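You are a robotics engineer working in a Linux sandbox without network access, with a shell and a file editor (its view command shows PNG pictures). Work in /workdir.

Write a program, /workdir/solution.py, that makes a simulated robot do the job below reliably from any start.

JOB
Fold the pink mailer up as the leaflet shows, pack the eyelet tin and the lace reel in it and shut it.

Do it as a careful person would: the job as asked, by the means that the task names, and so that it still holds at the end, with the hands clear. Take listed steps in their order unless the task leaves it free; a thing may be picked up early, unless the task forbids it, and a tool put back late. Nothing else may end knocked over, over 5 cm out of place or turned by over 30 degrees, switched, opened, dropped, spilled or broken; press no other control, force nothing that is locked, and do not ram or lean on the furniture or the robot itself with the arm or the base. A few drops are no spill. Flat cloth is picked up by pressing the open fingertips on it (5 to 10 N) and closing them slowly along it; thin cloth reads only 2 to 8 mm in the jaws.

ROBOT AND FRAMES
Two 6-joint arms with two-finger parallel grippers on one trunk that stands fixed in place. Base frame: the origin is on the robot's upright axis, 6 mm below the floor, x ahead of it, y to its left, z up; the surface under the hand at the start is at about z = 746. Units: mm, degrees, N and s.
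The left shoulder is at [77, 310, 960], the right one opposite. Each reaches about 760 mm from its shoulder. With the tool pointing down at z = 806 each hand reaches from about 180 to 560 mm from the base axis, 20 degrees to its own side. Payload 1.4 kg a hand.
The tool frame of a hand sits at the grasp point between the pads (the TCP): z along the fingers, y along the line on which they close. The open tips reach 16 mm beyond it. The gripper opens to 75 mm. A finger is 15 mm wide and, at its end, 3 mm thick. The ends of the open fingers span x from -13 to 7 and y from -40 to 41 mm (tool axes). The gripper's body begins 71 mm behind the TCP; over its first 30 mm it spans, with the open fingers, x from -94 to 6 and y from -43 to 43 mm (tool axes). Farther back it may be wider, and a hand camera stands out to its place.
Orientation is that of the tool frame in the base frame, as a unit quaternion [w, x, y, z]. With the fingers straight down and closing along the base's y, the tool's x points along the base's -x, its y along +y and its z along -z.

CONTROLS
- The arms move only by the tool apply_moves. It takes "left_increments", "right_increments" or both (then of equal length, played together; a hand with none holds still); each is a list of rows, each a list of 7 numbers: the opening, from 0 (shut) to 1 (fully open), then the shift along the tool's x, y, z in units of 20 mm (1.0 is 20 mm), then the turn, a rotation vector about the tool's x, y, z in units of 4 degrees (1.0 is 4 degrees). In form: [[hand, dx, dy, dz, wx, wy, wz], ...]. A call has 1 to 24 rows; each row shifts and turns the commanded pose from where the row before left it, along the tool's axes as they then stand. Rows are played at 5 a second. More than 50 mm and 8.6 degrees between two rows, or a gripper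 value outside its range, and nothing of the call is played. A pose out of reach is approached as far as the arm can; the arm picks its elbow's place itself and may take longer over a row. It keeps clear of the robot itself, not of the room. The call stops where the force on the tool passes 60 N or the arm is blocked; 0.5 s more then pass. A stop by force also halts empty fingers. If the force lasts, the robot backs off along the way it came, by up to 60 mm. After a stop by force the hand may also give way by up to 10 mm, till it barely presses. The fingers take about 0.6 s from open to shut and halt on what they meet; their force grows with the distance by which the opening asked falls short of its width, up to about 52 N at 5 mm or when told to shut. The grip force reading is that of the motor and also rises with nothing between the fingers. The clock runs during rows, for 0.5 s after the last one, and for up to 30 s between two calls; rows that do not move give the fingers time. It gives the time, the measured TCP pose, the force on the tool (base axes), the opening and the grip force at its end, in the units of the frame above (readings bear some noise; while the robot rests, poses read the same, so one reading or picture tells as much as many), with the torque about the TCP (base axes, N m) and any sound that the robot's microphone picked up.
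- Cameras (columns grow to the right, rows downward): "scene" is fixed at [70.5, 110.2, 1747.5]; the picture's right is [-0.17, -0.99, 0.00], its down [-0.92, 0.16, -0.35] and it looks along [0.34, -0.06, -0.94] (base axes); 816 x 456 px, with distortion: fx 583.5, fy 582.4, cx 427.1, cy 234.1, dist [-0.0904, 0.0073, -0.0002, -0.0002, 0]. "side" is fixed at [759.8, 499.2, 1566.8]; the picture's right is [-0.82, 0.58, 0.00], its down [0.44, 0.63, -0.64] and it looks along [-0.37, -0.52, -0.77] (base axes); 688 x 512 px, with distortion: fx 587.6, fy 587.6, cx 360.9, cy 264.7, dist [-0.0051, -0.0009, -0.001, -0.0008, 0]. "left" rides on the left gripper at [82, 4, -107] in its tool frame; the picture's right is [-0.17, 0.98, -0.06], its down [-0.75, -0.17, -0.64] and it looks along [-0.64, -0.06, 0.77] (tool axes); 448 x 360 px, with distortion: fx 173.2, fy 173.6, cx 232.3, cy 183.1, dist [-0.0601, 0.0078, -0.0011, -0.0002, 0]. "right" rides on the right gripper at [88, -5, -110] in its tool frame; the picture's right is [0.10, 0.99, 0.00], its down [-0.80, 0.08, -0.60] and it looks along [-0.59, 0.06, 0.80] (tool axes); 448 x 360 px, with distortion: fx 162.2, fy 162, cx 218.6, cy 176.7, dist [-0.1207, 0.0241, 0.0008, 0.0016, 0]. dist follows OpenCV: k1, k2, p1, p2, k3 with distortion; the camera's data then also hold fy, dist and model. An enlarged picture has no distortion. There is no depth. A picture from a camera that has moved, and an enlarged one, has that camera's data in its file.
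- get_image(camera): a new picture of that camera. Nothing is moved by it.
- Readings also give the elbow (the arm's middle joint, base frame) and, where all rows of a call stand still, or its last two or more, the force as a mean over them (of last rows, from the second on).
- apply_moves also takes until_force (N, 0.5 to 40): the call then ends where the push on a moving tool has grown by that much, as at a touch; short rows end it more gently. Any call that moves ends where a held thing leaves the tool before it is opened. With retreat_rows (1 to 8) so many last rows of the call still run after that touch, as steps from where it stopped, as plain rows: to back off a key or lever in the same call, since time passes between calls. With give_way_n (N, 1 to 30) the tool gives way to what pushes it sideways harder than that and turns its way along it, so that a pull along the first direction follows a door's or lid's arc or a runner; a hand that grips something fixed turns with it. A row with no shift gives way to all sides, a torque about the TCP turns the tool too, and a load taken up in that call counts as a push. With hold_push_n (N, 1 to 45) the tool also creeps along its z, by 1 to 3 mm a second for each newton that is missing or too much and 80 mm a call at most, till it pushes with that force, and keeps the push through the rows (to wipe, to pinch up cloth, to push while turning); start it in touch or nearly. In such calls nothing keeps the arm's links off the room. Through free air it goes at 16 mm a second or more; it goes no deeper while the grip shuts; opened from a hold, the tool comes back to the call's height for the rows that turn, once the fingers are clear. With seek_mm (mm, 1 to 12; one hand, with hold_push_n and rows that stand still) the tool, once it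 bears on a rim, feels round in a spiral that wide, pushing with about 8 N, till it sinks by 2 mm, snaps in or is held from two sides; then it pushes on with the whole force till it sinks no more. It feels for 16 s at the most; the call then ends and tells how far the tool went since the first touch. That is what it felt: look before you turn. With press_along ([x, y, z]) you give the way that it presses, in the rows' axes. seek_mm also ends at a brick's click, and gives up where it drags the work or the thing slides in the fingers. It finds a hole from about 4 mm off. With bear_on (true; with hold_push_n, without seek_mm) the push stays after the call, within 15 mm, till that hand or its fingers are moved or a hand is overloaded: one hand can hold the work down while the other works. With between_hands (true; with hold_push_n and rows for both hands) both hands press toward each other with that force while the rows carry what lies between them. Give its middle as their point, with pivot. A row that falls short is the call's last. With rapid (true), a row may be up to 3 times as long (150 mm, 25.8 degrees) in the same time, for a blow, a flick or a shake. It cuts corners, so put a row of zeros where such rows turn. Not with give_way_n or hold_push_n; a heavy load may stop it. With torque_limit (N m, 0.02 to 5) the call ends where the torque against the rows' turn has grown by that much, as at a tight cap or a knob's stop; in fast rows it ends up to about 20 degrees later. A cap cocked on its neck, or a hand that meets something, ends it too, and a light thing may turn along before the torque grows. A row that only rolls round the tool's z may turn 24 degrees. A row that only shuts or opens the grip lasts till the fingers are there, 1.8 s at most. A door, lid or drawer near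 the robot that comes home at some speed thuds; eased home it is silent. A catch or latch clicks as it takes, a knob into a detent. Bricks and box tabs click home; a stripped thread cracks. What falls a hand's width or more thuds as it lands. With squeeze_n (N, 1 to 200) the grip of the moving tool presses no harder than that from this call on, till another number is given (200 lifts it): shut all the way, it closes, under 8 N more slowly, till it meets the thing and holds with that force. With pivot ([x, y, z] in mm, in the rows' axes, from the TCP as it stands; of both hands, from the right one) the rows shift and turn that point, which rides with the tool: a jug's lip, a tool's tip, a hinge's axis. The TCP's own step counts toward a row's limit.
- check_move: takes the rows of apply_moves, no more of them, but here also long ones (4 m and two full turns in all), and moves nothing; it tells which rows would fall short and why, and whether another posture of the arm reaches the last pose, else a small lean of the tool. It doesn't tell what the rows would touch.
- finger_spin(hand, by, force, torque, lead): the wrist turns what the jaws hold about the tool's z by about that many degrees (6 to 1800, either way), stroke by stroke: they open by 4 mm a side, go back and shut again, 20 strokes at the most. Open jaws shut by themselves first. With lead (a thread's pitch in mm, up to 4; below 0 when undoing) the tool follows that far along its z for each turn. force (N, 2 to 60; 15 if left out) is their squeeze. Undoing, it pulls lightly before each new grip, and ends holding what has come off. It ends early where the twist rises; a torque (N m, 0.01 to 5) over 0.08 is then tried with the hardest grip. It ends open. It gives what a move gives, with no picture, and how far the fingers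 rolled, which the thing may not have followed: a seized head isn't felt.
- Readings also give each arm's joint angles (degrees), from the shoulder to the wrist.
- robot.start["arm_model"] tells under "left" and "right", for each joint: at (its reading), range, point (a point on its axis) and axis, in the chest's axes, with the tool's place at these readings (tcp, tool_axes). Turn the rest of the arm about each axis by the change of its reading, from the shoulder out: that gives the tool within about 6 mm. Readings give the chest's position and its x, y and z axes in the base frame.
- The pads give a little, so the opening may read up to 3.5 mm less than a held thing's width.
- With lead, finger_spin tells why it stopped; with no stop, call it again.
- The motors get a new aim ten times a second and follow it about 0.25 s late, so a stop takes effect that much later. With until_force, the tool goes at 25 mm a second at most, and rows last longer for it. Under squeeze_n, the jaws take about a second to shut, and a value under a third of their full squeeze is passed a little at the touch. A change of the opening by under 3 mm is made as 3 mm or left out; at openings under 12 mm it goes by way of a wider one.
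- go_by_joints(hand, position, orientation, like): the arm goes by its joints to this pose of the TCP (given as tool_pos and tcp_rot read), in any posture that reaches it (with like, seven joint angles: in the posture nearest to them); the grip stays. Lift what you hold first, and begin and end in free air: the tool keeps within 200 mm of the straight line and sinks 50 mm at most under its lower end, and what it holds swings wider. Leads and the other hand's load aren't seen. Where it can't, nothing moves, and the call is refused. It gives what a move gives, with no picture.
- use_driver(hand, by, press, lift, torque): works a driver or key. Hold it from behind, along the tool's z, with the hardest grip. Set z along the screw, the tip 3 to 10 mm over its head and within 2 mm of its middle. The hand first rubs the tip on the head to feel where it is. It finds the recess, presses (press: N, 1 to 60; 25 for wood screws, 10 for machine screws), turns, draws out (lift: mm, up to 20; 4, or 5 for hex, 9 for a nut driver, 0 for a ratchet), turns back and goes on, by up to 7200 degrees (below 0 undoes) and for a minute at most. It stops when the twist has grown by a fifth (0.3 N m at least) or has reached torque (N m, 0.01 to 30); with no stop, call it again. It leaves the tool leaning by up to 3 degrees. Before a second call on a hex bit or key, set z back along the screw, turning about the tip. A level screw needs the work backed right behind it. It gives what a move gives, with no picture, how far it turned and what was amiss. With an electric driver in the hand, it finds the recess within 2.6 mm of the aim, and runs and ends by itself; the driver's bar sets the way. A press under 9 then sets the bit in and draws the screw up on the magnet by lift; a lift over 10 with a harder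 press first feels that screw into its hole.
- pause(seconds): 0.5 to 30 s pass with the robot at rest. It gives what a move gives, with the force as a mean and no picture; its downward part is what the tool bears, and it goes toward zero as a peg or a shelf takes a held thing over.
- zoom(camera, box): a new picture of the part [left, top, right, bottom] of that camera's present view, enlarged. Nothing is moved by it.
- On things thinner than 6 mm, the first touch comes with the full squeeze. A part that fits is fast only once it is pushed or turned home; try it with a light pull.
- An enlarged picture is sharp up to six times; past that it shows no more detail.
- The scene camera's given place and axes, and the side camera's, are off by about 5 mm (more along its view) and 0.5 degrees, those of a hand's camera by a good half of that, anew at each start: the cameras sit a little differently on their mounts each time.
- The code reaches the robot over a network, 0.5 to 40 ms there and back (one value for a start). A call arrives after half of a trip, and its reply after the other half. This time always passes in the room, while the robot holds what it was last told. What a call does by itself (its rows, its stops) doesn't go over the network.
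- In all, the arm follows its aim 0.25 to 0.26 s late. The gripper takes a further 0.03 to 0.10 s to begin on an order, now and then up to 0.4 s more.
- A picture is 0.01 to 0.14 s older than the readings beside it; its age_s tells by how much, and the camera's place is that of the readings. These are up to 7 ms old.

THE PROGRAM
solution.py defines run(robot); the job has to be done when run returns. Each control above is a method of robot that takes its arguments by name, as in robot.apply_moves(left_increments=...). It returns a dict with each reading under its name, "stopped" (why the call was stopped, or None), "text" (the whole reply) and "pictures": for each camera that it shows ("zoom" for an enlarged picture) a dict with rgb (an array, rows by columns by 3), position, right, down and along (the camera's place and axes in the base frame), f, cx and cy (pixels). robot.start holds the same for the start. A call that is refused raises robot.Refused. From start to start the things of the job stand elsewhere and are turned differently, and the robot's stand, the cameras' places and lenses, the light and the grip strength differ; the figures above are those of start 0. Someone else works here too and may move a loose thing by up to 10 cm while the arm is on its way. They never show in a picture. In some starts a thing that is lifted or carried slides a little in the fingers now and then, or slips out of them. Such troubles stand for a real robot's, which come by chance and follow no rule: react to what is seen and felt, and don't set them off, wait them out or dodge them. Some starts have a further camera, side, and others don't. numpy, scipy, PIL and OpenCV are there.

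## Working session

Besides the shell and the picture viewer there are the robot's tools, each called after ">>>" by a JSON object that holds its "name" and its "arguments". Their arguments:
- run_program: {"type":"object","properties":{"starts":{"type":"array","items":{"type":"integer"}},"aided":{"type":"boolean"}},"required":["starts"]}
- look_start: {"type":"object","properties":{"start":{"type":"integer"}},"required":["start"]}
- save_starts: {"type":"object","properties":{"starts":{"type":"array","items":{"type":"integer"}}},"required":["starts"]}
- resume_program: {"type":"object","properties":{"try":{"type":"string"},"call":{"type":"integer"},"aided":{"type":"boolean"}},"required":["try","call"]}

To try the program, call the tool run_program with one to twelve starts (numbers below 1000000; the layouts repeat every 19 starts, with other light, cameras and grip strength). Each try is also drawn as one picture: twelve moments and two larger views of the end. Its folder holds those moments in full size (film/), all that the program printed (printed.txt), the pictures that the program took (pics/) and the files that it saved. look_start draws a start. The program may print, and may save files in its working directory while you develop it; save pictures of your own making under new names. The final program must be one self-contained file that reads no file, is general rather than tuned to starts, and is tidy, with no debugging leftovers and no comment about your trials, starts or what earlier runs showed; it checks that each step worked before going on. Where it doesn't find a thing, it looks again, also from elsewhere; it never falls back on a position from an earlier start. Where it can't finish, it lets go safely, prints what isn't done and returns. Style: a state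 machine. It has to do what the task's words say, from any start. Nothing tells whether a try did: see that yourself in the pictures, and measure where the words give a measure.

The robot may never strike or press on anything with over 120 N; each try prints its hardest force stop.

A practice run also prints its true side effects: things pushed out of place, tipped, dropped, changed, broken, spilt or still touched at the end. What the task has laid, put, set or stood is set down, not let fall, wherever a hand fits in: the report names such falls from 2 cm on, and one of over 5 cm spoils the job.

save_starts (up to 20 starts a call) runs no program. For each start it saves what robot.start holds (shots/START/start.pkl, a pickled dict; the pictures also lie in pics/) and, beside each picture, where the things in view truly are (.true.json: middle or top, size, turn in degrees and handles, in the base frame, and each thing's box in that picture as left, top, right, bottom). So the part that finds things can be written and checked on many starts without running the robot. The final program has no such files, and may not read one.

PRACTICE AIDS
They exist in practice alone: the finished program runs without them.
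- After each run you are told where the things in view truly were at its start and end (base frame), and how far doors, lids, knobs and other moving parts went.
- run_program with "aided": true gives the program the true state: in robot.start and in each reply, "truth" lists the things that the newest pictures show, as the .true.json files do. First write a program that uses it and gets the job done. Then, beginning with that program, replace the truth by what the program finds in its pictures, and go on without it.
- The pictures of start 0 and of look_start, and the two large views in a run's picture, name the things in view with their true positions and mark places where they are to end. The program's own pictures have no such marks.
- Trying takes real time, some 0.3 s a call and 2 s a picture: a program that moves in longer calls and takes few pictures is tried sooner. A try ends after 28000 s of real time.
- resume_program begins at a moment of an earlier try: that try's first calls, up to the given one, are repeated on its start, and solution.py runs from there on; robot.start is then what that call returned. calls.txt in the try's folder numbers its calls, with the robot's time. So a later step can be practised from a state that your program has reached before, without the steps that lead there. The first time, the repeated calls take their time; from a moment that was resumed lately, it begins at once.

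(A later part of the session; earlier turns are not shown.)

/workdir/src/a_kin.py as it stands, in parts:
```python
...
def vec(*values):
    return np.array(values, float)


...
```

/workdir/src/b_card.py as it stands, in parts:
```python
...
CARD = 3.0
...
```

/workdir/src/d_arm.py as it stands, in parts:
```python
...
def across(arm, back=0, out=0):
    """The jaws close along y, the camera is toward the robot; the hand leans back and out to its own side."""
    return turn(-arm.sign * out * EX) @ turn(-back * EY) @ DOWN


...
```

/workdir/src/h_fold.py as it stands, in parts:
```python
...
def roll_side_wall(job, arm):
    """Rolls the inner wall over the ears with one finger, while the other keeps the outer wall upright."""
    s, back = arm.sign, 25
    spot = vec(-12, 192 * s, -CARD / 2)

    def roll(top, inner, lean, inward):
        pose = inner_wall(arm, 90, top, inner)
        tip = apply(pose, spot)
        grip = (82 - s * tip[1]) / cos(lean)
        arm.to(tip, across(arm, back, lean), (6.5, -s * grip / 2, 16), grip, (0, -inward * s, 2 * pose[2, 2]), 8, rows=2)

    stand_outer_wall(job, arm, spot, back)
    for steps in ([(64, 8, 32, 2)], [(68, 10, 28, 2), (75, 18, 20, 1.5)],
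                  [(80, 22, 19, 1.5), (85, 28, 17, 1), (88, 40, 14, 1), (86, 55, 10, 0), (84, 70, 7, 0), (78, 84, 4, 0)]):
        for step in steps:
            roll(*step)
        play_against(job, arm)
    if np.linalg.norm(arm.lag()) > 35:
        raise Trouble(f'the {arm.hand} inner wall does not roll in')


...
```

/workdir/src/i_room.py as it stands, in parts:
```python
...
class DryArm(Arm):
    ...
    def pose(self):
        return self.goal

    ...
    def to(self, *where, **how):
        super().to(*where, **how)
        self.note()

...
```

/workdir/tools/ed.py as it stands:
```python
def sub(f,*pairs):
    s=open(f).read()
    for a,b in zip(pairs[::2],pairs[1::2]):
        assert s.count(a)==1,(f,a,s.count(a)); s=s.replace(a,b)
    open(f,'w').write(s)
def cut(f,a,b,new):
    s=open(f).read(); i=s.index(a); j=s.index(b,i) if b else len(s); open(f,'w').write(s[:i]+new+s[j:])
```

```bash
cd /workdir && cat src/z_run.py src/d_arm.py src/b_card.py
```

```text
# ---------------------------------------------------------------- the state machine

# What a state does, how to tell that it is done, the creases that it moves, how often it is tried,
# for how many states from this one on the mailer's place is chosen, whether the work can go on without it,
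# and what is rehearsed in place of its act.
State = namedtuple('State', 'act done moves tries plans optional stand_in', defaults=((), 4, 1, False, None))


def at_least(**least):
    return lambda job: all(job.angles[name] >= angle for name, angle in least.items())


def either(*tests):
    return lambda job: any(test(job) for test in tests)


def side_states(hand):
    """The states that fold one side of the mailer, with the hand of that side."""
    def by_hand(act):
        return lambda job: act(job, job.body.arms[hand])

    def folded(panel, angle, or_else):
        return either(at_least(**{f'{hand} {panel}': angle}), or_else), [f'{hand} {panel}']

    def creased(job):
        return job.angles[wall[1]] + job.angles[wall[2]] >= (25 if job.angles[wall[0]] >= 35 else 75)

    wall = [f'{hand} {panel}' for panel in ('outer', 'top', 'inner')]
    locked = at_least(**{wall[0]: 82})
    return {
        'back ear': State(by_hand(fold_back_ear), *folded('back ear', 75, at_least(back=20)), 6, 3),
        'front ear': State(by_hand(fold_front_ear), *folded('front ear', 62, creased)),
        'outer wall': State(by_hand(lift_side_wall), either(creased, locked), wall),
        'inner wall': State(by_hand(lock_side_wall), locked, wall + ['back'], 5),
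        'tab': State(by_hand(press_tab_home), lambda job: hand in job.clicked, ['back'], 1, optional=True),
        'wing': State(by_hand(fold_wing), *folded('wing', 80, at_least(flap=25))),
    }


def packing(name):
    return State(lambda job: pack(job, name), lambda job: name in job.packed, tries=7, stand_in=reach_into_tray)


SHUT = either(at_least(lid=74, flap=72), at_least(lid=85))
LEFT, RIGHT = side_states('left'), side_states('right')
STATES = {
    'find the blank': State(survey, lambda job: job.mailer is not None, plans=0),
    'make out how the mailer lies': State(lambda job: job.body.pause(2), lambda job: job.match > GOOD_MATCH,
                                          ['base', 'front', 'back', 'lid', 'left outer', 'right outer'], 3, 0),
    'fold a first ear': State(fold_first_ear, either(LEFT['back ear'].done, RIGHT['back ear'].done),
                              ['left back ear', 'right back ear'], 8),
    'fold the left back ear': LEFT['back ear'],
    'fold the right back ear': RIGHT['back ear'],
    'set the base down': State(set_base_down, lambda job: job.angles['base'] < 10, ['base'], 6, 0),
    'raise the back wall': State(raise_back_wall, either(at_least(back=30), at_least(front=65)), ['back'], 6),
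    'lift the front wall': State(raise_front_wall, at_least(front=30), ['base', 'front', 'back']),
    'steady the back wall': State(raise_back_wall, either(at_least(back=43), at_least(front=65)), ['back'], 1, optional=True),
    'stand the front wall up': State(fold_front_wall, at_least(front=74), ['front'], plans=9),
    'fold the right front ear': RIGHT['front ear'],
    'fold the left front ear': LEFT['front ear'],
    'raise the left outer wall': LEFT['outer wall'],
    'lock the left inner wall': LEFT['inner wall'],
    'press the left tab home': LEFT['tab'],
    'raise the right outer wall': RIGHT['outer wall'],
    'lock the right inner wall': RIGHT['inner wall'],
    'press the right tab home': RIGHT['tab']._replace(tries=2),
    'press the left tab again': LEFT['tab']._replace(tries=2),
    'pack the eyelet tin': packing('eyelet tin'),
    'pack the lace reel': packing('lace reel'),
    'fold the left wing': LEFT['wing'],
    'fold the right wing': RIGHT['wing'],
    'stand the lid up': State(open_lid, either(lambda job: job.angles['lid'] < 34, SHUT), ['lid', 'flap'], 6),
    'crease the tuck flap': State(crease_flap, at_least(flap=33), ['flap']),
    'shut the lid': State(tuck_flap, SHUT, ['lid', 'flap'], 5),
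    'press the lid home': State(press_lid_home, at_least(lid=90), ['lid'], 1, optional=True),
    'make the lid stay down': State(press_lid_home, at_least(lid=83), ['lid'], 2),
}


def states_left(job):
    return [name for name, state in STATES.items()
            if not (state.done(job) or state.optional and job.tries[name] >= state.tries)]


def unless_done(state):
    return lambda job: state.done(job) or (state.stand_in or state.act)(job)


def preparations(job, state):
    """The names and acts of what has to come before a state: finding things, moving them aside, shifting the mailer."""
    if job.mailer is not None and not all(job.things.values()):
        yield 'look for the things', seek_things
    if not state.plans:
        return
    coming = [STATES[name] for name in states_left(job)[:1 if job.failures else state.plans]]
    rehearsal = Rehearsal(job, *(unless_done(later) for later in coming for _ in range(2) if later.plans))
    spot, back = job.mailer, inverse(job.mailer)
    if handles(job) and (margin := rehearsal.margin()) < 4 + 3 * job.failures:
        better, better_margin = best_spot(job, rehearsal.margin)
        spot = better if better_margin > margin + 3 else spot
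    card = job.card()
    low = card[card[:, 2] < job.table.height + THING_HEIGHT + 6]
    zone = np.vstack([apply(spot @ back, rehearsal.low_points()), *(apply(pose @ back, low) for pose in way_to(job, spot, 8))])
    for name, thing in job.loose_things().items():
        behind_lid = job.angles['back'] < 60 and abs(thing.place[1] - HOME[1]) < 170
        if behind_lid or np.linalg.norm((zone - thing.place)[:, :2], axis=1).min() < THING_RADIUS[name] + 4:
            yield f'move the {name} aside', lambda job, name=name: set_aside(job, name, np.vstack([zone, low]))
    if spot is not job.mailer:
        yield 'shift the mailer', lambda job: shift_mailer(job, spot)
    if job.angles['back'] < 8 and np.linalg.norm(job.mailer[:3, 3] - job.calibrated_at) > 70:
        yield 'calibrate anew', lambda job: calibrate(job, job.mailer)


def let_go(job):
    """Sets a held thing down and draws the open hands back and up, last the one that holds the mailer."""
    body, mishaps = job.body, contextlib.suppress(Trouble, job.robot.Refused)
    arms = sorted(body.arms.values(), key=lambda arm: (arm.holds(0.8, 5), -arm.force[2]))
    if job.held:
        with mishaps:
            body.forget_moves()
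            put_back(job)
    for arm in arms:
        for _ in range(3):
            with mishaps:
                body.forget_moves()
                arm.to(point=TIP, grip=74 if arm.holds(5, 76) else 30, rows=4)
                with mishaps:
                    arm.by(-50 * arm.goal[:3, 2] @ arm.work[:3, :3], pace=10)
                with mishaps:
                    arm.by((0, 25 * arm.sign, 70))
                body.play(squeeze_n=200)
                break


def perform(job, name, act, moves):
    """Carries an act out and looks at what came of it."""
    try:
        act(job)
        job.look(moves)
    except (Trouble, job.robot.Refused) as trouble:
        print(f'{name}: {trouble}')
        let_go(job)
        if job.mailer is not None:
            with contextlib.suppress(Trouble, job.robot.Refused):
                job.look(moves)


def work(job):
    """The machine's state is always the first one that the cameras don't show as done."""
    tries = job.tries
    while (left := states_left(job)) and tries[name := left[0]] < STATES[name].tries:
        state, job.failures = STATES[name], tries[name]
        for step, act in preparations(job, state):
            if tries[name, tries[name], step] < 4:
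                tries[name, tries[name], step] += 1
                perform(job, step, act, ())
                break
        else:
            perform(job, name, state.act, state.moves)
            tries[name] += 1
    if left:
        print('Not done: ' + ', '.join(left))
    else:
        print('The mailer is folded, packed and shut.', *(f'Its {hand} tab gave no click.' for hand in set(HANDS) - job.clicked))


def run(robot):
    work(Job(robot))


# ---------------------------------------------------------------- moving the arms

TIP = vec(0, 0, 16)
NO_FORCE = vec(0, 0, 0)
STIFFNESS = vec(80, 80, 80, 10, 10, 10)
FRICTION = vec(0.23, 0.23, 0.23, 0.42, 0.45, 0.38)
DROOP = vec(0, 0.015, 0.015, 0, 0, 0)
LINK_MASSES = (1.4, 0.9, 0.46, 0.4, 0.7)
CHEST_ROOM = 22


class Trouble(Exception):
    """A step can't go on as planned."""


def reading(reply, hand):
    w, x, y, z = reply[hand + '_tcp_rot']
    return frame(Rotation.from_quat([x, y, z, w]).as_matrix(), reply[hand + '_tool_pos'])


def blend(first, last, share, point=TIP):
    """A pose between two others, with the given point of the tool on a straight line."""
    rotation = first[:3, :3] @ turn(share * turn_of(first[:3, :3].T @ last[:3, :3]))
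    return frame(rotation, (1 - share) * apply(first, point) + share * apply(last, point) - rotation @ point)


def rows_between(first, last, millimetres, degrees):
    step = inverse(first) @ last
    return int(np.ceil(max(np.linalg.norm(step[:3, 3]) / millimetres, np.linalg.norm(turn_of(step[:3, :3])) / degrees)))


def joint_torques(places, axes, point, force):
    return (np.cross(point - places, force) * axes).sum(1) / 1000


def weight_torques(hand, q):
    pose, places, axes = chain(hand, q)
    middles = [*(places[1:4] + places[2:5]) / 2, places[4], apply(pose, (-44, 0, -90))]
    return sum(joint_torques(places, axes, middle, -9.81 * mass * EZ) * (np.arange(6) <= link)
               for link, (middle, mass) in enumerate(zip(middles, LINK_MASSES), 1))


def error_causes(hand, q, lag=np.zeros(6)):
    """What parts the true joint angles from their readings: offset, sag, play under weight, play when driven."""
    weight = weight_torques(hand, q)
    return np.array([np.ones(6), weight, np.tanh(weight / 0.05), np.tanh(lag / 0.1)])


class Arm:
    """One arm, its calibration and the moves that are queued for it."""

    def __init__(self, hand, start):
        self.hand, self.sign = hand, SIGN[hand]
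        self.errors, self.stand = np.zeros((4, 6)), np.eye(4)
        self.read = self.commanded = self.aim = self.goal = reading(start, hand)
        self.mount = inverse(self.read) @ camera_pose(start['pictures'][hand])
        self.width = self.grip = min(start[hand + '_gripper_width'], 75)
        self.q, self.lead = joints_for(hand, self.read)[0], np.zeros(6)
        self.work, self.point, self.force = np.eye(4), TIP, NO_FORCE
        self.queue = []

    def joints(self):
        """The joint readings and the causes of their errors."""
        q = joints_for(self.hand, self.read)[0]
        return q, error_causes(self.hand, q, joints_for(self.hand, self.commanded)[0] - q)

    def pose(self):
        q, causes = self.joints()
        return self.stand @ chain(self.hand, q + (self.errors * causes).sum(0))[0]

    def place(self):
        """Where the tool's working point is, in the frame of the work."""
        return apply(inverse(self.work) @ self.pose(), self.point)

    def lag(self):
        return apply(inverse(self.work) @ self.goal, self.point) - self.place()

    def joints_at(self, pose):
        """Joint angles for a pose, and how far they and their readings stay inside their limits."""
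        q, room = joints_for(self.hand, inverse(self.stand) @ pose)
        return q, min(room, *(q - self.errors[0] - JOINT_LOW), *(JOINT_HIGH - q + self.errors[0]))

    def holds(self, least, most):
        return least < self.width < most

    def balls(self, q):
        middles, radii = arm_balls(self.hand, q)
        return apply(self.stand, middles), radii

    def joints_near(self, pose):
        """Joint angles for a pose; at the end of its reach the hand leans a little toward the shoulder."""
        tip = apply(pose, self.point)
        axis = unit(np.cross(tip - (60, 300 * self.sign, 0), EZ))
        for lean in np.arange(0, 12, 0.5):
            q, room = self.joints_at(about(tip, lean * axis) @ pose)
            if room > 0:
                return q
        raise Trouble(f'the {self.hand} arm does not reach')

    def to(self, place=None, rotation=None, point=None, grip=None, force=NO_FORCE, pace=25, swing=7, rows=1):
        """Queues a straight move of the working point in the frame of the work, pushing with a force at its end."""
        self.point = self.point if point is None else vec(*point)
        self.grip = self.grip if grip is None else grip
        now = inverse(self.work) @ self.goal
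        place = apply(now, self.point) if place is None else vec(*place)
        rotation = now[:3, :3] if rotation is None else rotation
        first, last = self.goal, self.work @ frame(rotation, place - rotation @ self.point)
        before, after = self.force, self.work[:3, :3] @ vec(*force)
        count = max(rows, rows_between(first, last, pace, swing))
        for share in np.arange(1, count + 1) / count:
            self.add(blend(first, last, share, self.point), before + share * (after - before), pace >= 40 and share < 1)

    def by(self, shift, **how):
        self.to(apply(inverse(self.work) @ self.goal, self.point) + shift, **how)

    def read_joints(self, q):
        """What the joints read where they truly have these angles, and the torques of the arm's weight."""
        causes = error_causes(self.hand, q)
        return q - (self.errors * causes).sum(0), causes[1]

    def yielding(self, q, point, force):
        """How far the soft joints give way when a point of the tool pushes with a force."""
        pose, places, axes = chain(self.hand, q)
        return np.degrees(joint_torques(places, axes, apply(pose, point), force) / STIFFNESS)

    def add(self, goal, force, on_the_way):
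        """Queues the command under which the arm comes to a pose and pushes there. A mere way may bend round the chest."""
        q, weight = self.read_joints(self.joints_near(goal))
        friction = FRICTION + 0.055 * abs(weight)
        self.lead = np.clip(self.lead + 8 * (q - self.q), -friction, friction)
        for share in (1, 0.8, 0.6, 0.3, 0):
            aim = q + self.lead + self.yielding(q, self.point, force * (share, share, 1)) - DROOP * weight
            aim = np.clip(aim, JOINT_LOW + 0.5, JOINT_HIGH - 0.5)
            if chest_gap(arm_balls(self.hand, aim, self.grip)) > CHEST_ROOM:
                self.goal, self.force, self.q = goal, force, q
                self.queue.append((chain(self.hand, aim)[0], self.grip, q))
                return
        if not on_the_way:
            raise Trouble(f'the {self.hand} hand would come too near the chest')
        self.add(frame(origin=(4, 0, 4)) @ goal, force, True)

    def row(self, aim, grip):
        step = inverse(self.commanded) @ aim
        self.commanded = aim
        return [float(np.clip(grip / 75, 0, 1)), *step[:3, 3] / 20, *turn_of(step[:3, :3]) / 4]


class Body:
    """Both arms and the calls that move them."""

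    def __init__(self, robot):
        self.robot = robot
        self.arms = {hand: Arm(hand, robot.start) for hand in HANDS}
        self.left, self.right = self.arms.values()
        self.news = ''

    def take(self, reply):
        self.news += reply['text']
        for hand, arm in self.arms.items():
            arm.read, arm.width = reading(reply, hand), reply[hand + '_gripper_width']

    def pause(self, seconds):
        self.take(self.robot.pause(seconds=seconds))

    def check_apart(self):
        paths = [[arm.balls(2 * q - arm.read_joints(q)[0]) for *_, q in arm.queue or [(arm.q,)]] for arm in self.arms.values()]
        for row in range(max(map(len, paths))):
            if arm_gap(*(path[min(row, len(path) - 1)] for path in paths)) < -4:
                raise Trouble('the arms would meet')

    def play(self, loaded=False, **options):
        """Plays the queued moves of both arms together, and goes on where card slipped or an arm fell a little short."""
        self.check_apart()
        shortfall = 0
        while self.left.queue or self.right.queue:
            moving = [arm for arm in self.arms.values() if arm.queue]
            rows, steps = {arm.hand: [] for arm in moving}, []
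            for step in range(max(len(arm.queue) for arm in moving)):
                targets = [(arm, arm.commanded, *arm.queue[min(step, len(arm.queue) - 1)][:2]) for arm in moving]
                count = max(1, *(rows_between(first, last, 45, 8.4) for _, first, last, _ in targets))
                if len(steps) + count > 24:
                    break
                steps += [step] * count
                for arm, first, last, grip in targets:
                    rows[arm.hand] += [arm.row(blend(first, last, (k + 1) / count), grip) for k in range(count)]
            reply = self.robot.apply_moves(**{hand + '_increments': rows[hand] for hand in rows}, **options)
            self.take(reply)
            short = re.search(r'out of reach.*short by ([\d.]+) mm', reply['text'])
            stop = re.search(r'row (\d+)', reply['stopped'] or short and short[0] or '')
            played = steps[min(int(stop[1]), len(steps)) - 1 if stop else -1] + 1
            for arm in moving:
                arm.aim, arm.queue = arm.queue[:played][-1][0], arm.queue[played:]
            if reply['stopped'] or short:
                options = {}
                for arm in self.arms.values():
                    arm.commanded = arm.read if reply['stopped'] else self.settle(arm)
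                    arm.queue = arm.queue or [(arm.aim, arm.grip, arm.q)]
                if reply['stopped'] and (loaded or 'left the tool' not in reply['stopped']):
                    raise Trouble(reply['stopped'])
                shortfall += float(short[1]) + 3 if short else 0
                if shortfall > 40:
                    raise Trouble('an arm falls short of its aim')

    def settle(self, arm):
        """Makes the pose where a hand is its commanded one, and gives that."""
        pose = arm.read
        x, y, z, w = Rotation.from_matrix(pose[:3, :3]).as_quat()
        try:
            self.take(self.robot.go_by_joints(hand=arm.hand, position=pose[:3, 3].tolist(), orientation=[w, x, y, z]))
        except self.robot.Refused:
            return arm.aim
        return pose

    def forget_moves(self):
        for arm in self.arms.values():
            arm.queue, arm.goal, arm.force, arm.q = [], arm.pose(), NO_FORCE, arm.joints()[0]


def sin(degrees):
    return np.sin(np.radians(degrees))


def cos(degrees):
    return np.cos(np.radians(degrees))


def across(arm, back=0, out=0):
    """The jaws close along y, the camera is toward the robot; the hand leans back and out to its own side."""
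    return turn(-arm.sign * out * EX) @ turn(-back * EY) @ DOWN


def along(arm, out=0, back=0):
    """The jaws close along x, the camera is on the outside; the hand leans out to its own side and back."""
    return turn(-back * EY) @ turn(-arm.sign * out * EX) @ turn(-arm.sign * 90 * EZ) @ DOWN


# ---------------------------------------------------------------- the mailer

# The mailer's frame: the origin in the middle of its base, x toward the lid, y to the left.
CARD = 3.0


def both_sides(half):
    return half + [(x, -y) for x, y in reversed(half)]


def mailer_panels():
    """For each panel its parent, a point of its crease, the way it runs from there, and its flat outline."""
    notch = [(-110.5 + 11 * np.sin(a), 11 * np.cos(a)) for a in np.radians([0, 35, 70])]
    panels = {
        'base': (None, (49, 0), (-1, 0), both_sides([(-49, 78.2), (49, 78.2)])),
        'front': ('base', (-49, 0), (-1, 0), both_sides([(-49, 75), (-110.5, 75)] + notch)),
        'back': ('base', (49, 0), (1, 0), both_sides([(49, 75), (110, 75)])),
        'lid': ('back', (110, 0), (1, 0), both_sides([(110, 67), (205.5, 67)])),
        'flap': ('lid', (205.5, 0), (1, 0),
                 both_sides([(205.5, 62.5), (240, 62.5), (247.8, 61), (254.5, 56.5), (259, 49.8), (260.5, 42)])),
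    }
    for side, s in SIGN.items():
        ear = [(52.5, 75), (52.5, 116), (56, 120), (92.5, 120), (107.5, 94.5), (108, 75)]
        wing = [(112, 67), (113.5, 76), (121, 92), (134, 106), (153, 119.5), (181.5, 119.5), (198.5, 67)]
        for name, parent, crease, outline in [
            ('front ear', 'front', 75, [(-x, y) for x, y in ear]),
            ('back ear', 'back', 75, ear),
            ('wing', 'lid', 67, wing),
            ('outer', 'base', 78.2, [(-50.5, 78.2), (-50.5, 139.2), (50.5, 139.2), (50.5, 78.2)]),
            ('top', side + ' outer', 139.2, [(-46.5, 139.2), (-46.2, 146.2), (46.2, 146.2), (46.5, 139.2)]),
            ('inner', side + ' top', 146.2, [(-46.2, 146.2), (-43.5, 205.5), (43.5, 205.5), (46.2, 146.2)]),
        ]:
            panels[f'{side} {name}'] = (parent, (0, s * crease), (0, s), [(x, s * y) for x, y in outline])
    return {name: (parent, vec(*point, 0), vec(*way, 0), np.array([vec(x, y, 0) for x, y in outline]))
            for name, (parent, point, way, outline) in panels.items()}


PANELS = mailer_panels()


def panel_poses(angles):
    """The motion of each panel from the flat blank at these crease angles."""
    poses = {None: np.eye(4)}
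    for name, (parent, point, way, _) in PANELS.items():
        angle = angles.get(name, 0)
        poses[name] = poses[parent] @ about(point, angle * vec(way[1], -way[0], 0)) if angle else poses[parent]
    return poses


def rim_of(outline, step=3):
    """Points along an outline and their outward normals."""
    points, normals = [], []
    following = np.roll(outline, -1, 0)
    sense = np.sign(np.cross(outline, following)[:, 2].sum())
    for a, b in zip(outline, following):
        for distance in np.arange(2, np.linalg.norm(b - a) - 1.9, step):
            points.append(a + distance * unit(b - a))
            normals.append(sense * np.cross(unit(b - a), EZ))
    return np.array(points), np.array(normals)


SLABS = [np.vstack([outline + CARD / 2 * EZ, outline - CARD / 2 * EZ]) for *_, outline in PANELS.values()]
```

```bash
cd /workdir && cat dbg/dbg.py x/noprep.py lg.sh p.sh tools/mock2.py tools/sum.py
```

```text
# ======== debugging wrapper ========
import pickle, time, traceback, sys
np.set_printoptions(precision=1,suppress=True,linewidth=200)
_print=print
def print(*a,**k):
    with open('log.txt','a') as f: _print(*a,file=f,**k)
TRUE={'pink mailer '+k.replace('wing','lid wing').replace('outer','outer wall').replace('inner','inner wall').replace('top','wall top').replace('flap','tuck flap')+(' wall' if k in('front','back') else ''):k for k in PANELS}
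def short(a,lim=1.5): return ' '.join(('%s=%.1f' if k in CFG.get('exact',()) else '%s=%.0f')%(''.join(w[0] for w in k.split()) if ' ' in k else k,a[k]) for k in PANELS if k in a and abs(a[k])>lim)
class Count:
    def __init__(s,robot): s.robot=robot; s.start=robot.start; s.n=0; s.Refused=robot.Refused; s.T={}; s.new={}; s.t=0; s.W=None; s.note(robot.start); s.trace=(); s.side=None
    def note(s,r):
        s.t=r.get('t',s.t)
        for t in r.get('truth',[]):
            if 'now' in t or 'now' not in s.T.get(t['name'],{}): s.T[t['name']]=s.new[t['name']]=t
        ex=[l for l in r.get('text','').split('\n') if l and not l.startswith(('stops so far','t:','left_','right_','chest')) and 'joints allow' not in l]
        if ex and s.n and 'pictures' not in r or ex and not r.get('pictures'): print('  TEXT',s.n,[e[:150] for e in ex])
    def __getattr__(s,k):
        f=getattr(s.robot,k)
        def g(**kw): s.n+=1; r=f(**kw); s.note(r); return r
        return g
    def angles(s,new=False): return {k:t['now'] for n,t in (s.new if new else s.T).items() if (k:=TRUE.get(n)) and 'now' in t}
    def pose(s,name='pink mailer'):
        m=s.T[name]; return (np.eye(4) if s.W is None else s.W)@frame(turn(EZ*(m['yaw']+90*(name=='pink mailer'))),m['centre'])
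def side_zoom(job,half=150,p=(20,0,50)):
    R=job.robot; box=apply(job.mailer,vec(*p)+half*np.array([(1,0,0),(-1,0,0),(0,1,0),(0,-1,0),(0,0,1),(0,0,-1)]))
    if R.side is None: job.scene(box)
    else: R.zoom(camera='side',box=R.side.box_round(box))
def peek(job,cams=('left','right'),tag=''):
    R=job.robot
    if cams: R.new={}
    for c in cams:
        if c=='side': side_zoom(job,*CFG.get('zoom',()))
        else: R.get_image(camera=c)
    if 'pink mailer' in R.T:
        d=inverse(job.mailer)@R.pose(); print('     ==',tag,R.n,d[:3,3].round(),'%.0f'%turn_of(d[:3,:3])[2],R.T['pink mailer']['tilt'] or '',short(R.angles(True)))
_play=Body.play
def play(s,**o):
    f=traceback.extract_stack()[-2]; k=CFG.get('fine',{}).get(f.name)
    while k and max(len(a.queue) for a in s.arms.values())>k:
        keep={h:(a.queue[k:],a.goal,a.force) for h,a in s.arms.items()}
        for a in s.arms.values(): a.queue=a.queue[:k]
        _play(s,**o); o={}; print('  fine',*['%s %s w%.0f'%(h[0],a.place().round(),a.width) for h,a in s.arms.items()],end=''); peek(JOB,['side'])
        for h,a in s.arms.items(): a.queue=keep[h][0]
    mv=[a for a in s.arms.values() if a.queue]; _play(s,**o)
    if s.robot.trace and mv:
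        f=traceback.extract_stack()[-2]
        if f.name=='look': return
        fm=lambda v,k='%.0f':','.join(k%x for x in v)
        print(f.name[:8],*['%s %s off %s F %s w%.0f |'%(a.hand[0],fm(a.place()+a.lag()),fm(-a.lag()),fm(a.force@a.work[:3,:3],'%.1f'),a.width) for a in mv],end='')
        peek(JOB,[mv[0].hand if c=='own' else OTHER[mv[0].hand] if c=='other' else c for c in s.robot.trace])
Body.play=play
_vinit=View.__init__
VIEWS=[]
def vinit(s,picture,pose): _vinit(s,picture,pose); s.picture=picture; VIEWS.append(s); del VIEWS[:-3]
View.__init__=vinit
def pack_view(v): return dict(v.picture,rgb=cv2.imencode('.png',v.picture['rgb'])[1],pose=v.pose)
def slim(v): return v and dict(v.picture,rgb=v.picture['rgb'].shape,pose=v.pose)
def fat(d): return d and View(dict(d,rgb=np.zeros(d['rgb'],'u1')),d['pose'])
_see=Job.see_mailer
def see(job,moved,*arms):
    R=job.robot; R.new={}
    if R.T or CFG.get('sides'): side_zoom(job,130)
    VIEWS.clear(); pose,ang,match,above=_see(job,moved,*arms); views=VIEWS[:]; aided='pink mailer' in R.T
    pickle.dump(dict(views=[pack_view(v) for v in views],moved=moved,angles=dict(job.angles),seen=job.seen,mailer=job.mailer,true=R.angles(True) if aided else ang,pose=R.pose() if aided else pose,T=R.T,W=R.W,things={k:t and tuple(t) for k,t in job.things.items()}),open('look_%03d.pkl'%R.n,'wb'))
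    txt='  see %d (%.0f,%.0f,%.0f) %s'%(R.n,*pose[:2,3],turn_of(pose[:3,:3])[2],short({k:a for k,a in ang.items() if k in moved or abs(a-job.angles[k])>6},-1))
    if aided:
        d=inverse(pose)@R.pose(); bad={k:a for k,a in R.angles(True).items() if abs(a-ang[k])>6 and k.split()[-1] not in('top','inner')}
        if bad: txt+=' TRUE '+short(bad,-1)
        if np.hypot(*d[:2,3])>2.6 or abs(d[1,0])>.03 or R.T['pink mailer']['tilt']: txt+=' POSE %s %.0f tilt %s'%(d[:3,3].round(),turn_of(d[:3,:3])[2],R.T['pink mailer']['tilt'])
    print(txt+' MATCH %.2f'%match*int(match<.8 and len(arms)>1)); return pose,ang,match,above
Job.see_mailer=see
_find=find_thing
def tell(R,name,t): print('  thing',R.n,name[-4:],*(['%.2f'%t.match,t.place[:2].round(),'%.0f'%t.yaw,*(['err',e.round()] if name in R.T and np.hypot(*(e:=(t.place-R.pose(name)[:3,3])[:2]))>3 else [])] if t else ['LOST']))
def find_thing(view,table,name,*near):
    t=_find(view,table,name,*near)
    if near and near[1]<100: tell(JOB.robot,name,t)
    return t
_look=Job.look
def look(job,*a):
    _look(job,*a); R=job.robot; old=R.__dict__.get('things',{})
    for name,t in job.things.items():
        if name not in old or bool(t)!=bool(old[name]) or t and np.linalg.norm(t.place-old[name].place)>5: tell(R,name,t)
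    R.things=dict(job.things)
Job.look=look
_choose=choose
def choose(options,cost,margin):
    t=time.process_time(); o,m=_choose(options,cost,margin); f=traceback.extract_stack()[-2].name
    if any(g.name=='preparations' for g in traceback.extract_stack()) and f!='best_spot': return o,m
    print('  choose',f,'(%.0f,%.0f,%.0f)'%(*o[:2,3],turn_of(o[:3,:3])[2]) if f=='best_spot' else '%s h%.0f l%.0f w%.0f a%.0f'%o if isinstance(o,Grasp) else '%s h%.0f l%.0f w%.0f a%.0f'%o[0]+' to %s %.0f'%(o[1][:2],o[3]) if f=='set_aside' else getattr(o,'hand',o),'m=%.0f %.0fs'%(m,time.process_time()-t)); return o,m
def mark(job,name):
    R=job.robot; T=job.table
    d=dict(job={k:v for k,v in job.__dict__.items() if k not in('robot','body','left','right','overview','table','things')},things={k:t and tuple(t) for k,t in job.things.items()},table=T and (T.height,*(cv2.imencode('.png',m.astype('u1'))[1] for m in (T.clutter,T.from_edge<0))),overview=slim(job.overview),side=slim(R.side),arms={h:a.__dict__ for h,a in job.body.arms.items()},R=dict(n=R.n,T=R.T,W=R.W),name=name)
    pickle.dump(d,open('mark_%03d.pkl'%R.n,'wb')); print('MARK',R.n,name,'t=%.0f'%R.t)
def restore(d,R):
    job=Job.__new__(Job); job.clicked={h for h in HANDS if d['job']['angles'][h+' outer']>80}; job.tries=Counter(); job.failures=0; job.held=None; job.missed_at=np.zeros(3); job.match=1; job.seen=dict(d['job']['angles']); job.__dict__.update(d['job']); job.robot=R; R.__dict__.update(d['R']); job.overview=fat(d['overview']); R.side=fat(d['side'])
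    job.things={k:t and Thing(*t) for k,t in d['things'].items()}; T=job.table=Table.__new__(Table); T.height=d['table'][0]; T.clutter,off=(cv2.imdecode(m,0) for m in d['table'][1:]); T.from_clutter,T.from_edge=distance_from(T.clutter),distance_from(off)
    b=job.body=Body.__new__(Body); b.robot=R; b.news=''; b.arms={h:Arm.__new__(Arm) for h in HANDS}
    for h in HANDS: b.arms[h].__dict__.update(d['arms'][h])
    job.left,job.right=b.left,b.right=b.arms.values(); return job
class Stop(BaseException): pass
def hit(name,keys): return any(k in name for k in keys)
_perform=perform
def perform(job,name,*a):
    R=job.robot; mark(job,name)
    if hit(name,CFG.get('stop',())): raise Stop
    R.trace=CFG.get('cams',('own',)) if hit(name,CFG.get('trace',())) else ()
    _perform(job,name,*a)
    if hit(name,CFG.get('once',())): mark(job,'end'); raise Stop
_let_go=let_go
def let_go(job):
    print('TROUBLE',job.left.width,job.right.width,[(f.name,f.line[:70]) for f in traceback.extract_tb(sys.exc_info()[2])[1:] if f.name not in('to','add','by','play','<lambda>')]); _let_go(job)
_set=Job.set_mailer
def set_mailer(job,pose):
    R=job.robot; first=job.mailer is None; _set(job,pose)
    if first and 'pink mailer' in R.T: R.W=None; R.W=job.mailer@inverse(R.pose()); print('W',R.W[:3,3],pose[:3,3],'%.0f'%turn_of(pose[:3,:3])[2])
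Job.set_mailer=set_mailer
def run(robot):
    global JOB
    R=Count(robot)
    if RESUME:
        job=restore(min(map(pickle.loads,RESUME),key=lambda d:sum(abs(d['arms'][h]['read']-reading(robot.start,h)).sum() for h in HANDS)),R)
    else:
        job=Job(R); p=robot.start['pictures'].get('side'); R.side=p and View(p,camera_pose(p))
    if RESUME and CFG.get('fresh',1): job.tries=Counter()
    JOB=job; job.angles.update(CFG.get('angles',{}))
    try: work(job); mark(job,'end'); _print('left:',states_left(job)[:1],short(R.angles()))
    except Stop: pass
_fit=fit_arm
def fit_arm(*a):
    m=_fit(*a); print('fit',a[0].hand,m[1],m[0][0][0]); return m

def preparations(*a): return ()
cd /workdir; for r in "$@"; do cat runs/$r*/log.txt | grep -v thing | sed -E 's/ (lfe|lbe|rfe|rbe|front)=(8[4-9]|9[0-5])//g; s/ +==/ ==/; s/^lead l [^|]*\|/lead/; s/ F 0.0,0.0,0.0//; s/ == +[0-9]+//; /lw=[0-9][0-9]/s/ (lo|lt|li|ro|rt|ri|back)=[0-9]+//g' | cut -c1-220; done
# usage: p.sh dir cols w pattern first count
cd /workdir; python3 tools/mont.py v/m.png $2 $3 $(ls runs/$1*/pics/*.png | grep -E "$4" | tail -n $5 | head -n ${6:-99})
"""dry run of solution.py: kinematic checks and clearances. args: layout number or mark.pkl"""
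import sys,pickle,os,traceback,json,glob; sys.path[:0]=['/workdir','/workdir/tools']; ARG=(sys.argv[1:] or ['3'])[0]; PK=os.path.abspath(ARG) if 'pkl' in ARG else None; K=0 if PK else int(ARG); os.chdir('/tmp'); os.environ['OMP_NUM_THREADS']='1'
import solution as S, numpy as np, hand as H
from scipy.spatial.transform import Rotation
if PK: S.RESUME=[open(PK,'rb').read()]
QUIET=os.environ.get('Q')
S.print=lambda *a,**k: print(*a) if a[0] in('TROUBLE','  choose') or ': ' in a[0] else None
class R:
    Refused=FloatingPointError
    def __init__(s):
        s.start=pickle.load(open(f'/workdir/shots/{K}/start.pkl','rb')); s.r={k:v for k,v in s.start.items() if k!='pictures'}; s.r['text']=''; s.T={h:S.reading(s.r,h) for h in S.HANDS}; s.t=0
    def apply_moves(s,**k):
        s.r=dict(s.r); s.t+=.5+.2*max(len(k.get(h+'_increments',[])) for h in S.HANDS)
        for h,a in S.JOB.body.arms.items():
            T=S.chain(h,a.q)[0]; q=Rotation.from_matrix(T[:3,:3]).as_quat(); s.r[h+'_tcp_rot']=[q[3],*q[:3]]; s.r[h+'_tool_pos']=T[:3,3]; s.r[h+'_gripper_width']=a.grip or (46 if 'pack' in S.CUR else 0)
        return s.r
    def pause(s,seconds): s.t+=seconds; return s.r
    def get_image(s,**k): return dict(s.r,pictures=s.start['pictures'])
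    def zoom(s,camera,box): return dict(s.r,pictures={'zoom':s.start['pictures'][camera]})
_p=S._play; SEEN=set()
def play(b,**o):
    job=S.JOB; worst={}; paths=[[q for *_,q in a.queue] or [a.q] for a in b.arms.values()]
    for i in range(max(map(len,paths))): worst['arms']=min(worst.get('arms',99),S.arm_gap(*(a.balls(2*q-a.read_joints(q)[0]) for a,p in zip(b.arms.values(),paths) for q in [p[min(i,len(p)-1)]])))
    for h,a in b.arms.items():
        for e in a.queue:
            aim,g,q=e; qt=q+(a.errors*S.error_causes(h,q)).sum(0); P=S.inverse(job.mailer)@a.stand@S.chain(h,qt)[0]; qa,room=S.joints_for(h,aim); fast=id(aim) in FAST
            m=H.gaps(P,round(g/3)*3,job.angles,tip=17 if fast else -10) if fast or not QUIET else {'low':99}; m['low']-=15; m['chest']=S.chest_gap(S.arm_balls(h,qa))-22; m['room']=room+3
            mid,rad=a.balls(qt); m['clutter']=(job.table.gaps(mid)-rad).min()+12
            for k,v in m.items(): k=h[0]+' '+k+'!'*(fast and k in S.PANELS); worst[k]=min(worst.get(k,99),v)
    w={k:round(v) for k,v in worst.items() if v<3 and (S.CUR,k) not in SEEN}; SEEN.update((S.CUR,k) for k in w)
    if w: print('  warn',' '.join('%s:%d'%(f.name,f.lineno) for f in traceback.extract_stack() if f.name not in('play','<module>','run','<lambda>','work','perform')),w)
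    _p(b,**o)
FAST={}; _to=S.Arm.to
def to(a,*x,**k):
    n=len(a.queue); _to(a,*x,**k)
    if k.get('pace')==40 and type(a) is S.Arm: FAST.update({id(e[0]):e for e in a.queue[n:]})
S.Arm.to=to
S._play=play; S.Body.check_apart=lambda s:None; S.Arm.holds=lambda *a:True; S.peek=lambda *a:None; S.mark=lambda j,n:(None if QUIET and n in S.STATES else print(n),setattr(S,'CUR',n))
S.Job.see_mailer=lambda j,*m:(j.mailer,j.angles,1,j.overview); S.find_thing=lambda v,t,n,*a:S.JOB.things[n]
def survey(job):
    th={t['name']:t for f in glob.glob(f'/workdir/shots/{K}/pics/*.true.json') for t in json.load(open(f))['things']}; m=th['pink mailer']; v=job.overview=job.scene()
    M,_=S.find_flat_blank(v,S.vec(400,0),m['centre'][2]); job.table=S.Table(v,M); job.set_mailer(M); job.calibrated_at=M[:3,3]
    for n in job.things: t=job.things[n]=S.Thing(1,S.vec(*(th[n]['centre']+M[:3,3]-m['centre'])[:2],job.table.height),th[n]['yaw'],1); job.table.free(t.place)
    S.park(job.body,job.left,job.right)
S.STATES['find the blank']=S.STATES['find the blank']._replace(act=survey)
S.calibrate=lambda job,m:setattr(job,'calibrated_at',m[:3,3])
r=R(); S.run(r); print('mock time',round(r.t))
"""compact summary. args: run-prefix [from] [to]"""
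import sys,re,glob
lo,hi=(int(a) for a in (sys.argv[2:]+['0','9999'][len(sys.argv)-2:]))
for d in sorted(glob.glob('/workdir/runs/%s%s/'%(sys.argv[1],'' if 'start' in sys.argv[1] else '*'))):
    print('##',d.split('/')[-2],open(d+'printed.txt').read().strip()[-260:]); out=[]
    for blk in open(d+'log.txt').read().split('MARK ')[1:]:
        L=blk.split('\n'); n=int(L[0].split()[0])
        if not lo<=n<=hi: continue
        t=re.sub(r' t=\d+','',L[0])
        for l in L[1:]:
            if l.startswith('TROUBLE'): t+=' in '+'>'.join(re.findall(r"\('(\w+)',",l)[1:])
            elif l.startswith('  see'):
                l=re.sub(r'see \d+','=>',l)
                if 'TRUE' in l:
                    a,b=l.split(' TRUE'); b=re.sub(r' [lr][fb]e=(8[89]|90)\b','',b); l=a+(' TRUE' if '=' in b else '')+b
                t+=re.sub(r'POSE \[ *-?[0-2]\. +-?[0-2]\. +-?\d\.\] -?[01] ','',l)
            elif l.startswith('  thing'): t+=re.sub(r'thing \d+','',l) if 'err' in l or 'LOST' in l or n==0 else ''
            elif l.startswith('  TEXT'): t+=' '+re.sub(r'TEXT \d+','',l)[:70]
            elif l.startswith('  choose'): t+=re.sub(r'choose \w+','|',l)
            elif re.match(r'[a-z ]+: ',l): t+=' !!'+l.split(':',1)[1][:90]
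        for a,b in ((r'.stops so far: \d.,? ?',''),(r'\[\] ?',''),(r' +',' '),(' the ',' '),(r'\.( |\])',r'\1'),(' m=10',''),(r' \ds\b',''),("'",''),('left','L'),('right','R'),(', ',','),(r'\[ ','['),(' wall',''),(' mailer',''),('look for things','seek'),(' =>',''),('heard: ','')): t=re.sub(a,b,t)
        out.append(t.strip())
    print('; '.join(out))
```

```bash
cd /workdir && python3 - <<'E'
exec(open('tools/ed.py').read())
sub('src/h_fold.py',
"""    s, back = arm.sign, 25
    spot = vec(-12, 192 * s, -CARD / 2)
""","""    s, back = arm.sign, 33
    spot = vec(-14, 192 * s, -CARD / 2)
""",
"""        arm.to(tip, across(arm, back, lean), (6.5, -s * grip / 2, 16), grip, (0, -inward * s, 2 * pose[2, 2]), 8, rows=2)
""","""        rotation = across(arm, np.interp(tip[2], (10, 45), (28, back)), lean)
        arm.to(tip, rotation, (6.5, -s * grip / 2, 16), grip, (0, -inward * s, 2 * pose[2, 2]), 8, rows=2)
""")
E
sed -n 1,140p src/i_room.py
```

```text
# ---------------------------------------------------------------- making room for a step

HOME = vec(390, -30)
AMPLE = 10
LEAST_ELBOW = 46
THING_RADIUS = {'lace reel': 27, 'eyelet tin': 38}
ON_TABLE = vec((-40, 60, 0), (-40, -60, 0), (40, 78, 0), (40, -78, 0))


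class DryArm(Arm):
    """An arm that only notes where its moves end, or all their rows."""

    def __init__(self, arm, all_rows):
        vars(self).update(vars(arm), queue=[], stop=None, all_rows=all_rows)

    def pose(self):
        return self.goal

    def holds(self, least, most):
        return True

    def add(self, goal, force, _):
        self.goal, self.force = goal, force
        self.queue.append(self.stop)
        if self.all_rows:
            self.note()

    def to(self, *where, **how):
        super().to(*where, **how)
        self.note()

    def note(self):
        self.stop = self.queue[-1] = (self, self.goal, self.point, self.grip, self.force, self.work)


class Rehearsal(Job):
    """A step that is gone through without moving, to tell by how many millimetres it clears its limits."""

    def __init__(self, job, *acts, avoid=()):
        vars(self).update(vars(job), body=self, angles=dict(job.angles), things=dict(job.things),
                          clicked=set(job.clicked), news='click')
        self.arms = {hand: DryArm(arm, len(avoid) > 0) for hand, arm in job.body.arms.items()}
        self.left, self.right = self.arms.values()
        self.avoid, self.stages, self.shapes = avoid, {}, {}
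        for act in acts:
            act(self)
            self.stand_back(self.left, self.right)
            self.play()
        self.stages, self.shapes = list(self.stages.values()), np.unique(np.vstack(list(self.shapes.values())).round(), axis=0)

    def play(self, **_):
        paths = [arm.queue or [arm.stop] for arm in self.arms.values()]
        for row in range(max(map(len, paths))):
            stops = [stop for path in paths if (stop := path[min(row, len(path) - 1)])]
            self.stages[tuple(map(id, stops))] = stops
        self.shapes[(*self.angles.values(), *self.mailer.flat)] = self.card()
        self.left.queue, self.right.queue = [], []

    def stand_back(self, *arms):
        for arm in arms:
            arm.stop = None
            arm.queue.append(None)

    def pause(self, *_):
        pass

    def glance(self, _):
        """The mailer comes a little nearer as its back wall is turned up."""
        self.set_mailer(self.mailer @ frame(origin=-8 * EX))

    def stage_margin(self, stops, motion):
        margins, real, commanded = [AMPLE], [], []
        for arm, goal, point, grip, force, work in stops:
            q, room = arm.joints_at(motion @ goal)
            read = arm.read_joints(q)[0]
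            middles, radii = arm.balls(q)
            real.append((middles, radii))
            commanded.append(arm_balls(arm.hand, read + arm.yielding(read, point, force), grip))
            margins += [2 * room + 4, q[2] - LEAST_ELBOW, (self.table.gaps(middles) - radii).min() + 12,
                        chest_gap(commanded[-1]) - CHEST_ROOM - 4]
            if len(self.avoid):
                margins.append((cdist(middles, apply(work, self.avoid)).min(1) - radii).min() - 8)
        return min(margins + [arm_gap(*real) + 4, arm_gap(*commanded) + 7] if len(stops) == 2 else margins)

    def arm_margin(self, margin, floor, motion=np.eye(4)):
        """The least of a margin and those of the arms; the reckoning ends as soon as it is under the floor."""
        for index, stops in enumerate(list(self.stages)):
            if margin <= floor:
                break
            if (less := self.stage_margin(stops, motion)) < margin:
                margin = less
                self.stages.insert(0, self.stages.pop(index))
        return margin

    def margin(self, floor=-np.inf, motion=np.eye(4)):
        """The margin of card and arms, with the mailer moved."""
        return self.arm_margin(min(self.table.gaps(apply(motion, self.shapes)).min() + 3,
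                                   self.table.inset(apply(motion @ self.mailer, ON_TABLE)).min()), floor, motion)

    def low_points(self):
        """Points where card or a hand comes as low as the things' tops."""
        hands = [apply(goal, HAND_BALLS[:, :3]) + HAND_BALLS[:, 3:] * unit((x, y, -1))
                 for stops in self.stages for _, goal, *_ in stops for x in (-1, 1) for y in (-1, 1)]
        points = np.vstack([self.shapes, *hands])
        return points[points[:, 2] < self.table.height + THING_HEIGHT + 6]


def choose(options, cost, margin):
    """The option whose margin, less its cost, is greatest, and that margin."""
    best = (-np.inf, None, -np.inf)
    for option in sorted(options, key=cost):
        floor = best[0] + cost(option)
        if floor >= AMPLE:
            break
        if (value := min(margin(option, floor), AMPLE)) > floor:
            best = (value - cost(option), option, value)
    return best[1:]


def raised_card(job):
    card = job.card()
    return card[card[:, 2] > job.table.height + 14]


def way_to(job, spot, count):
    return [blend(job.mailer, spot, share, vec(60, 0, 0)) for share in np.arange(1, count + 1) / count]


def best_spot(job, step_margin):
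    """The mailer's pose that suits a step best of those that it can be slid to, and its margin."""
    card, back = job.card(), inverse(job.mailer)
    now = min(job.table.gaps(card).min(), -2)

    def margin(spot, floor):
        value = step_margin(floor, spot @ back)
        for pose in way_to(job, spot, 6) if value > floor else ():
            value = min(value, job.table.gaps(apply(pose @ back, card)).min() - now + 15)
        return value
```

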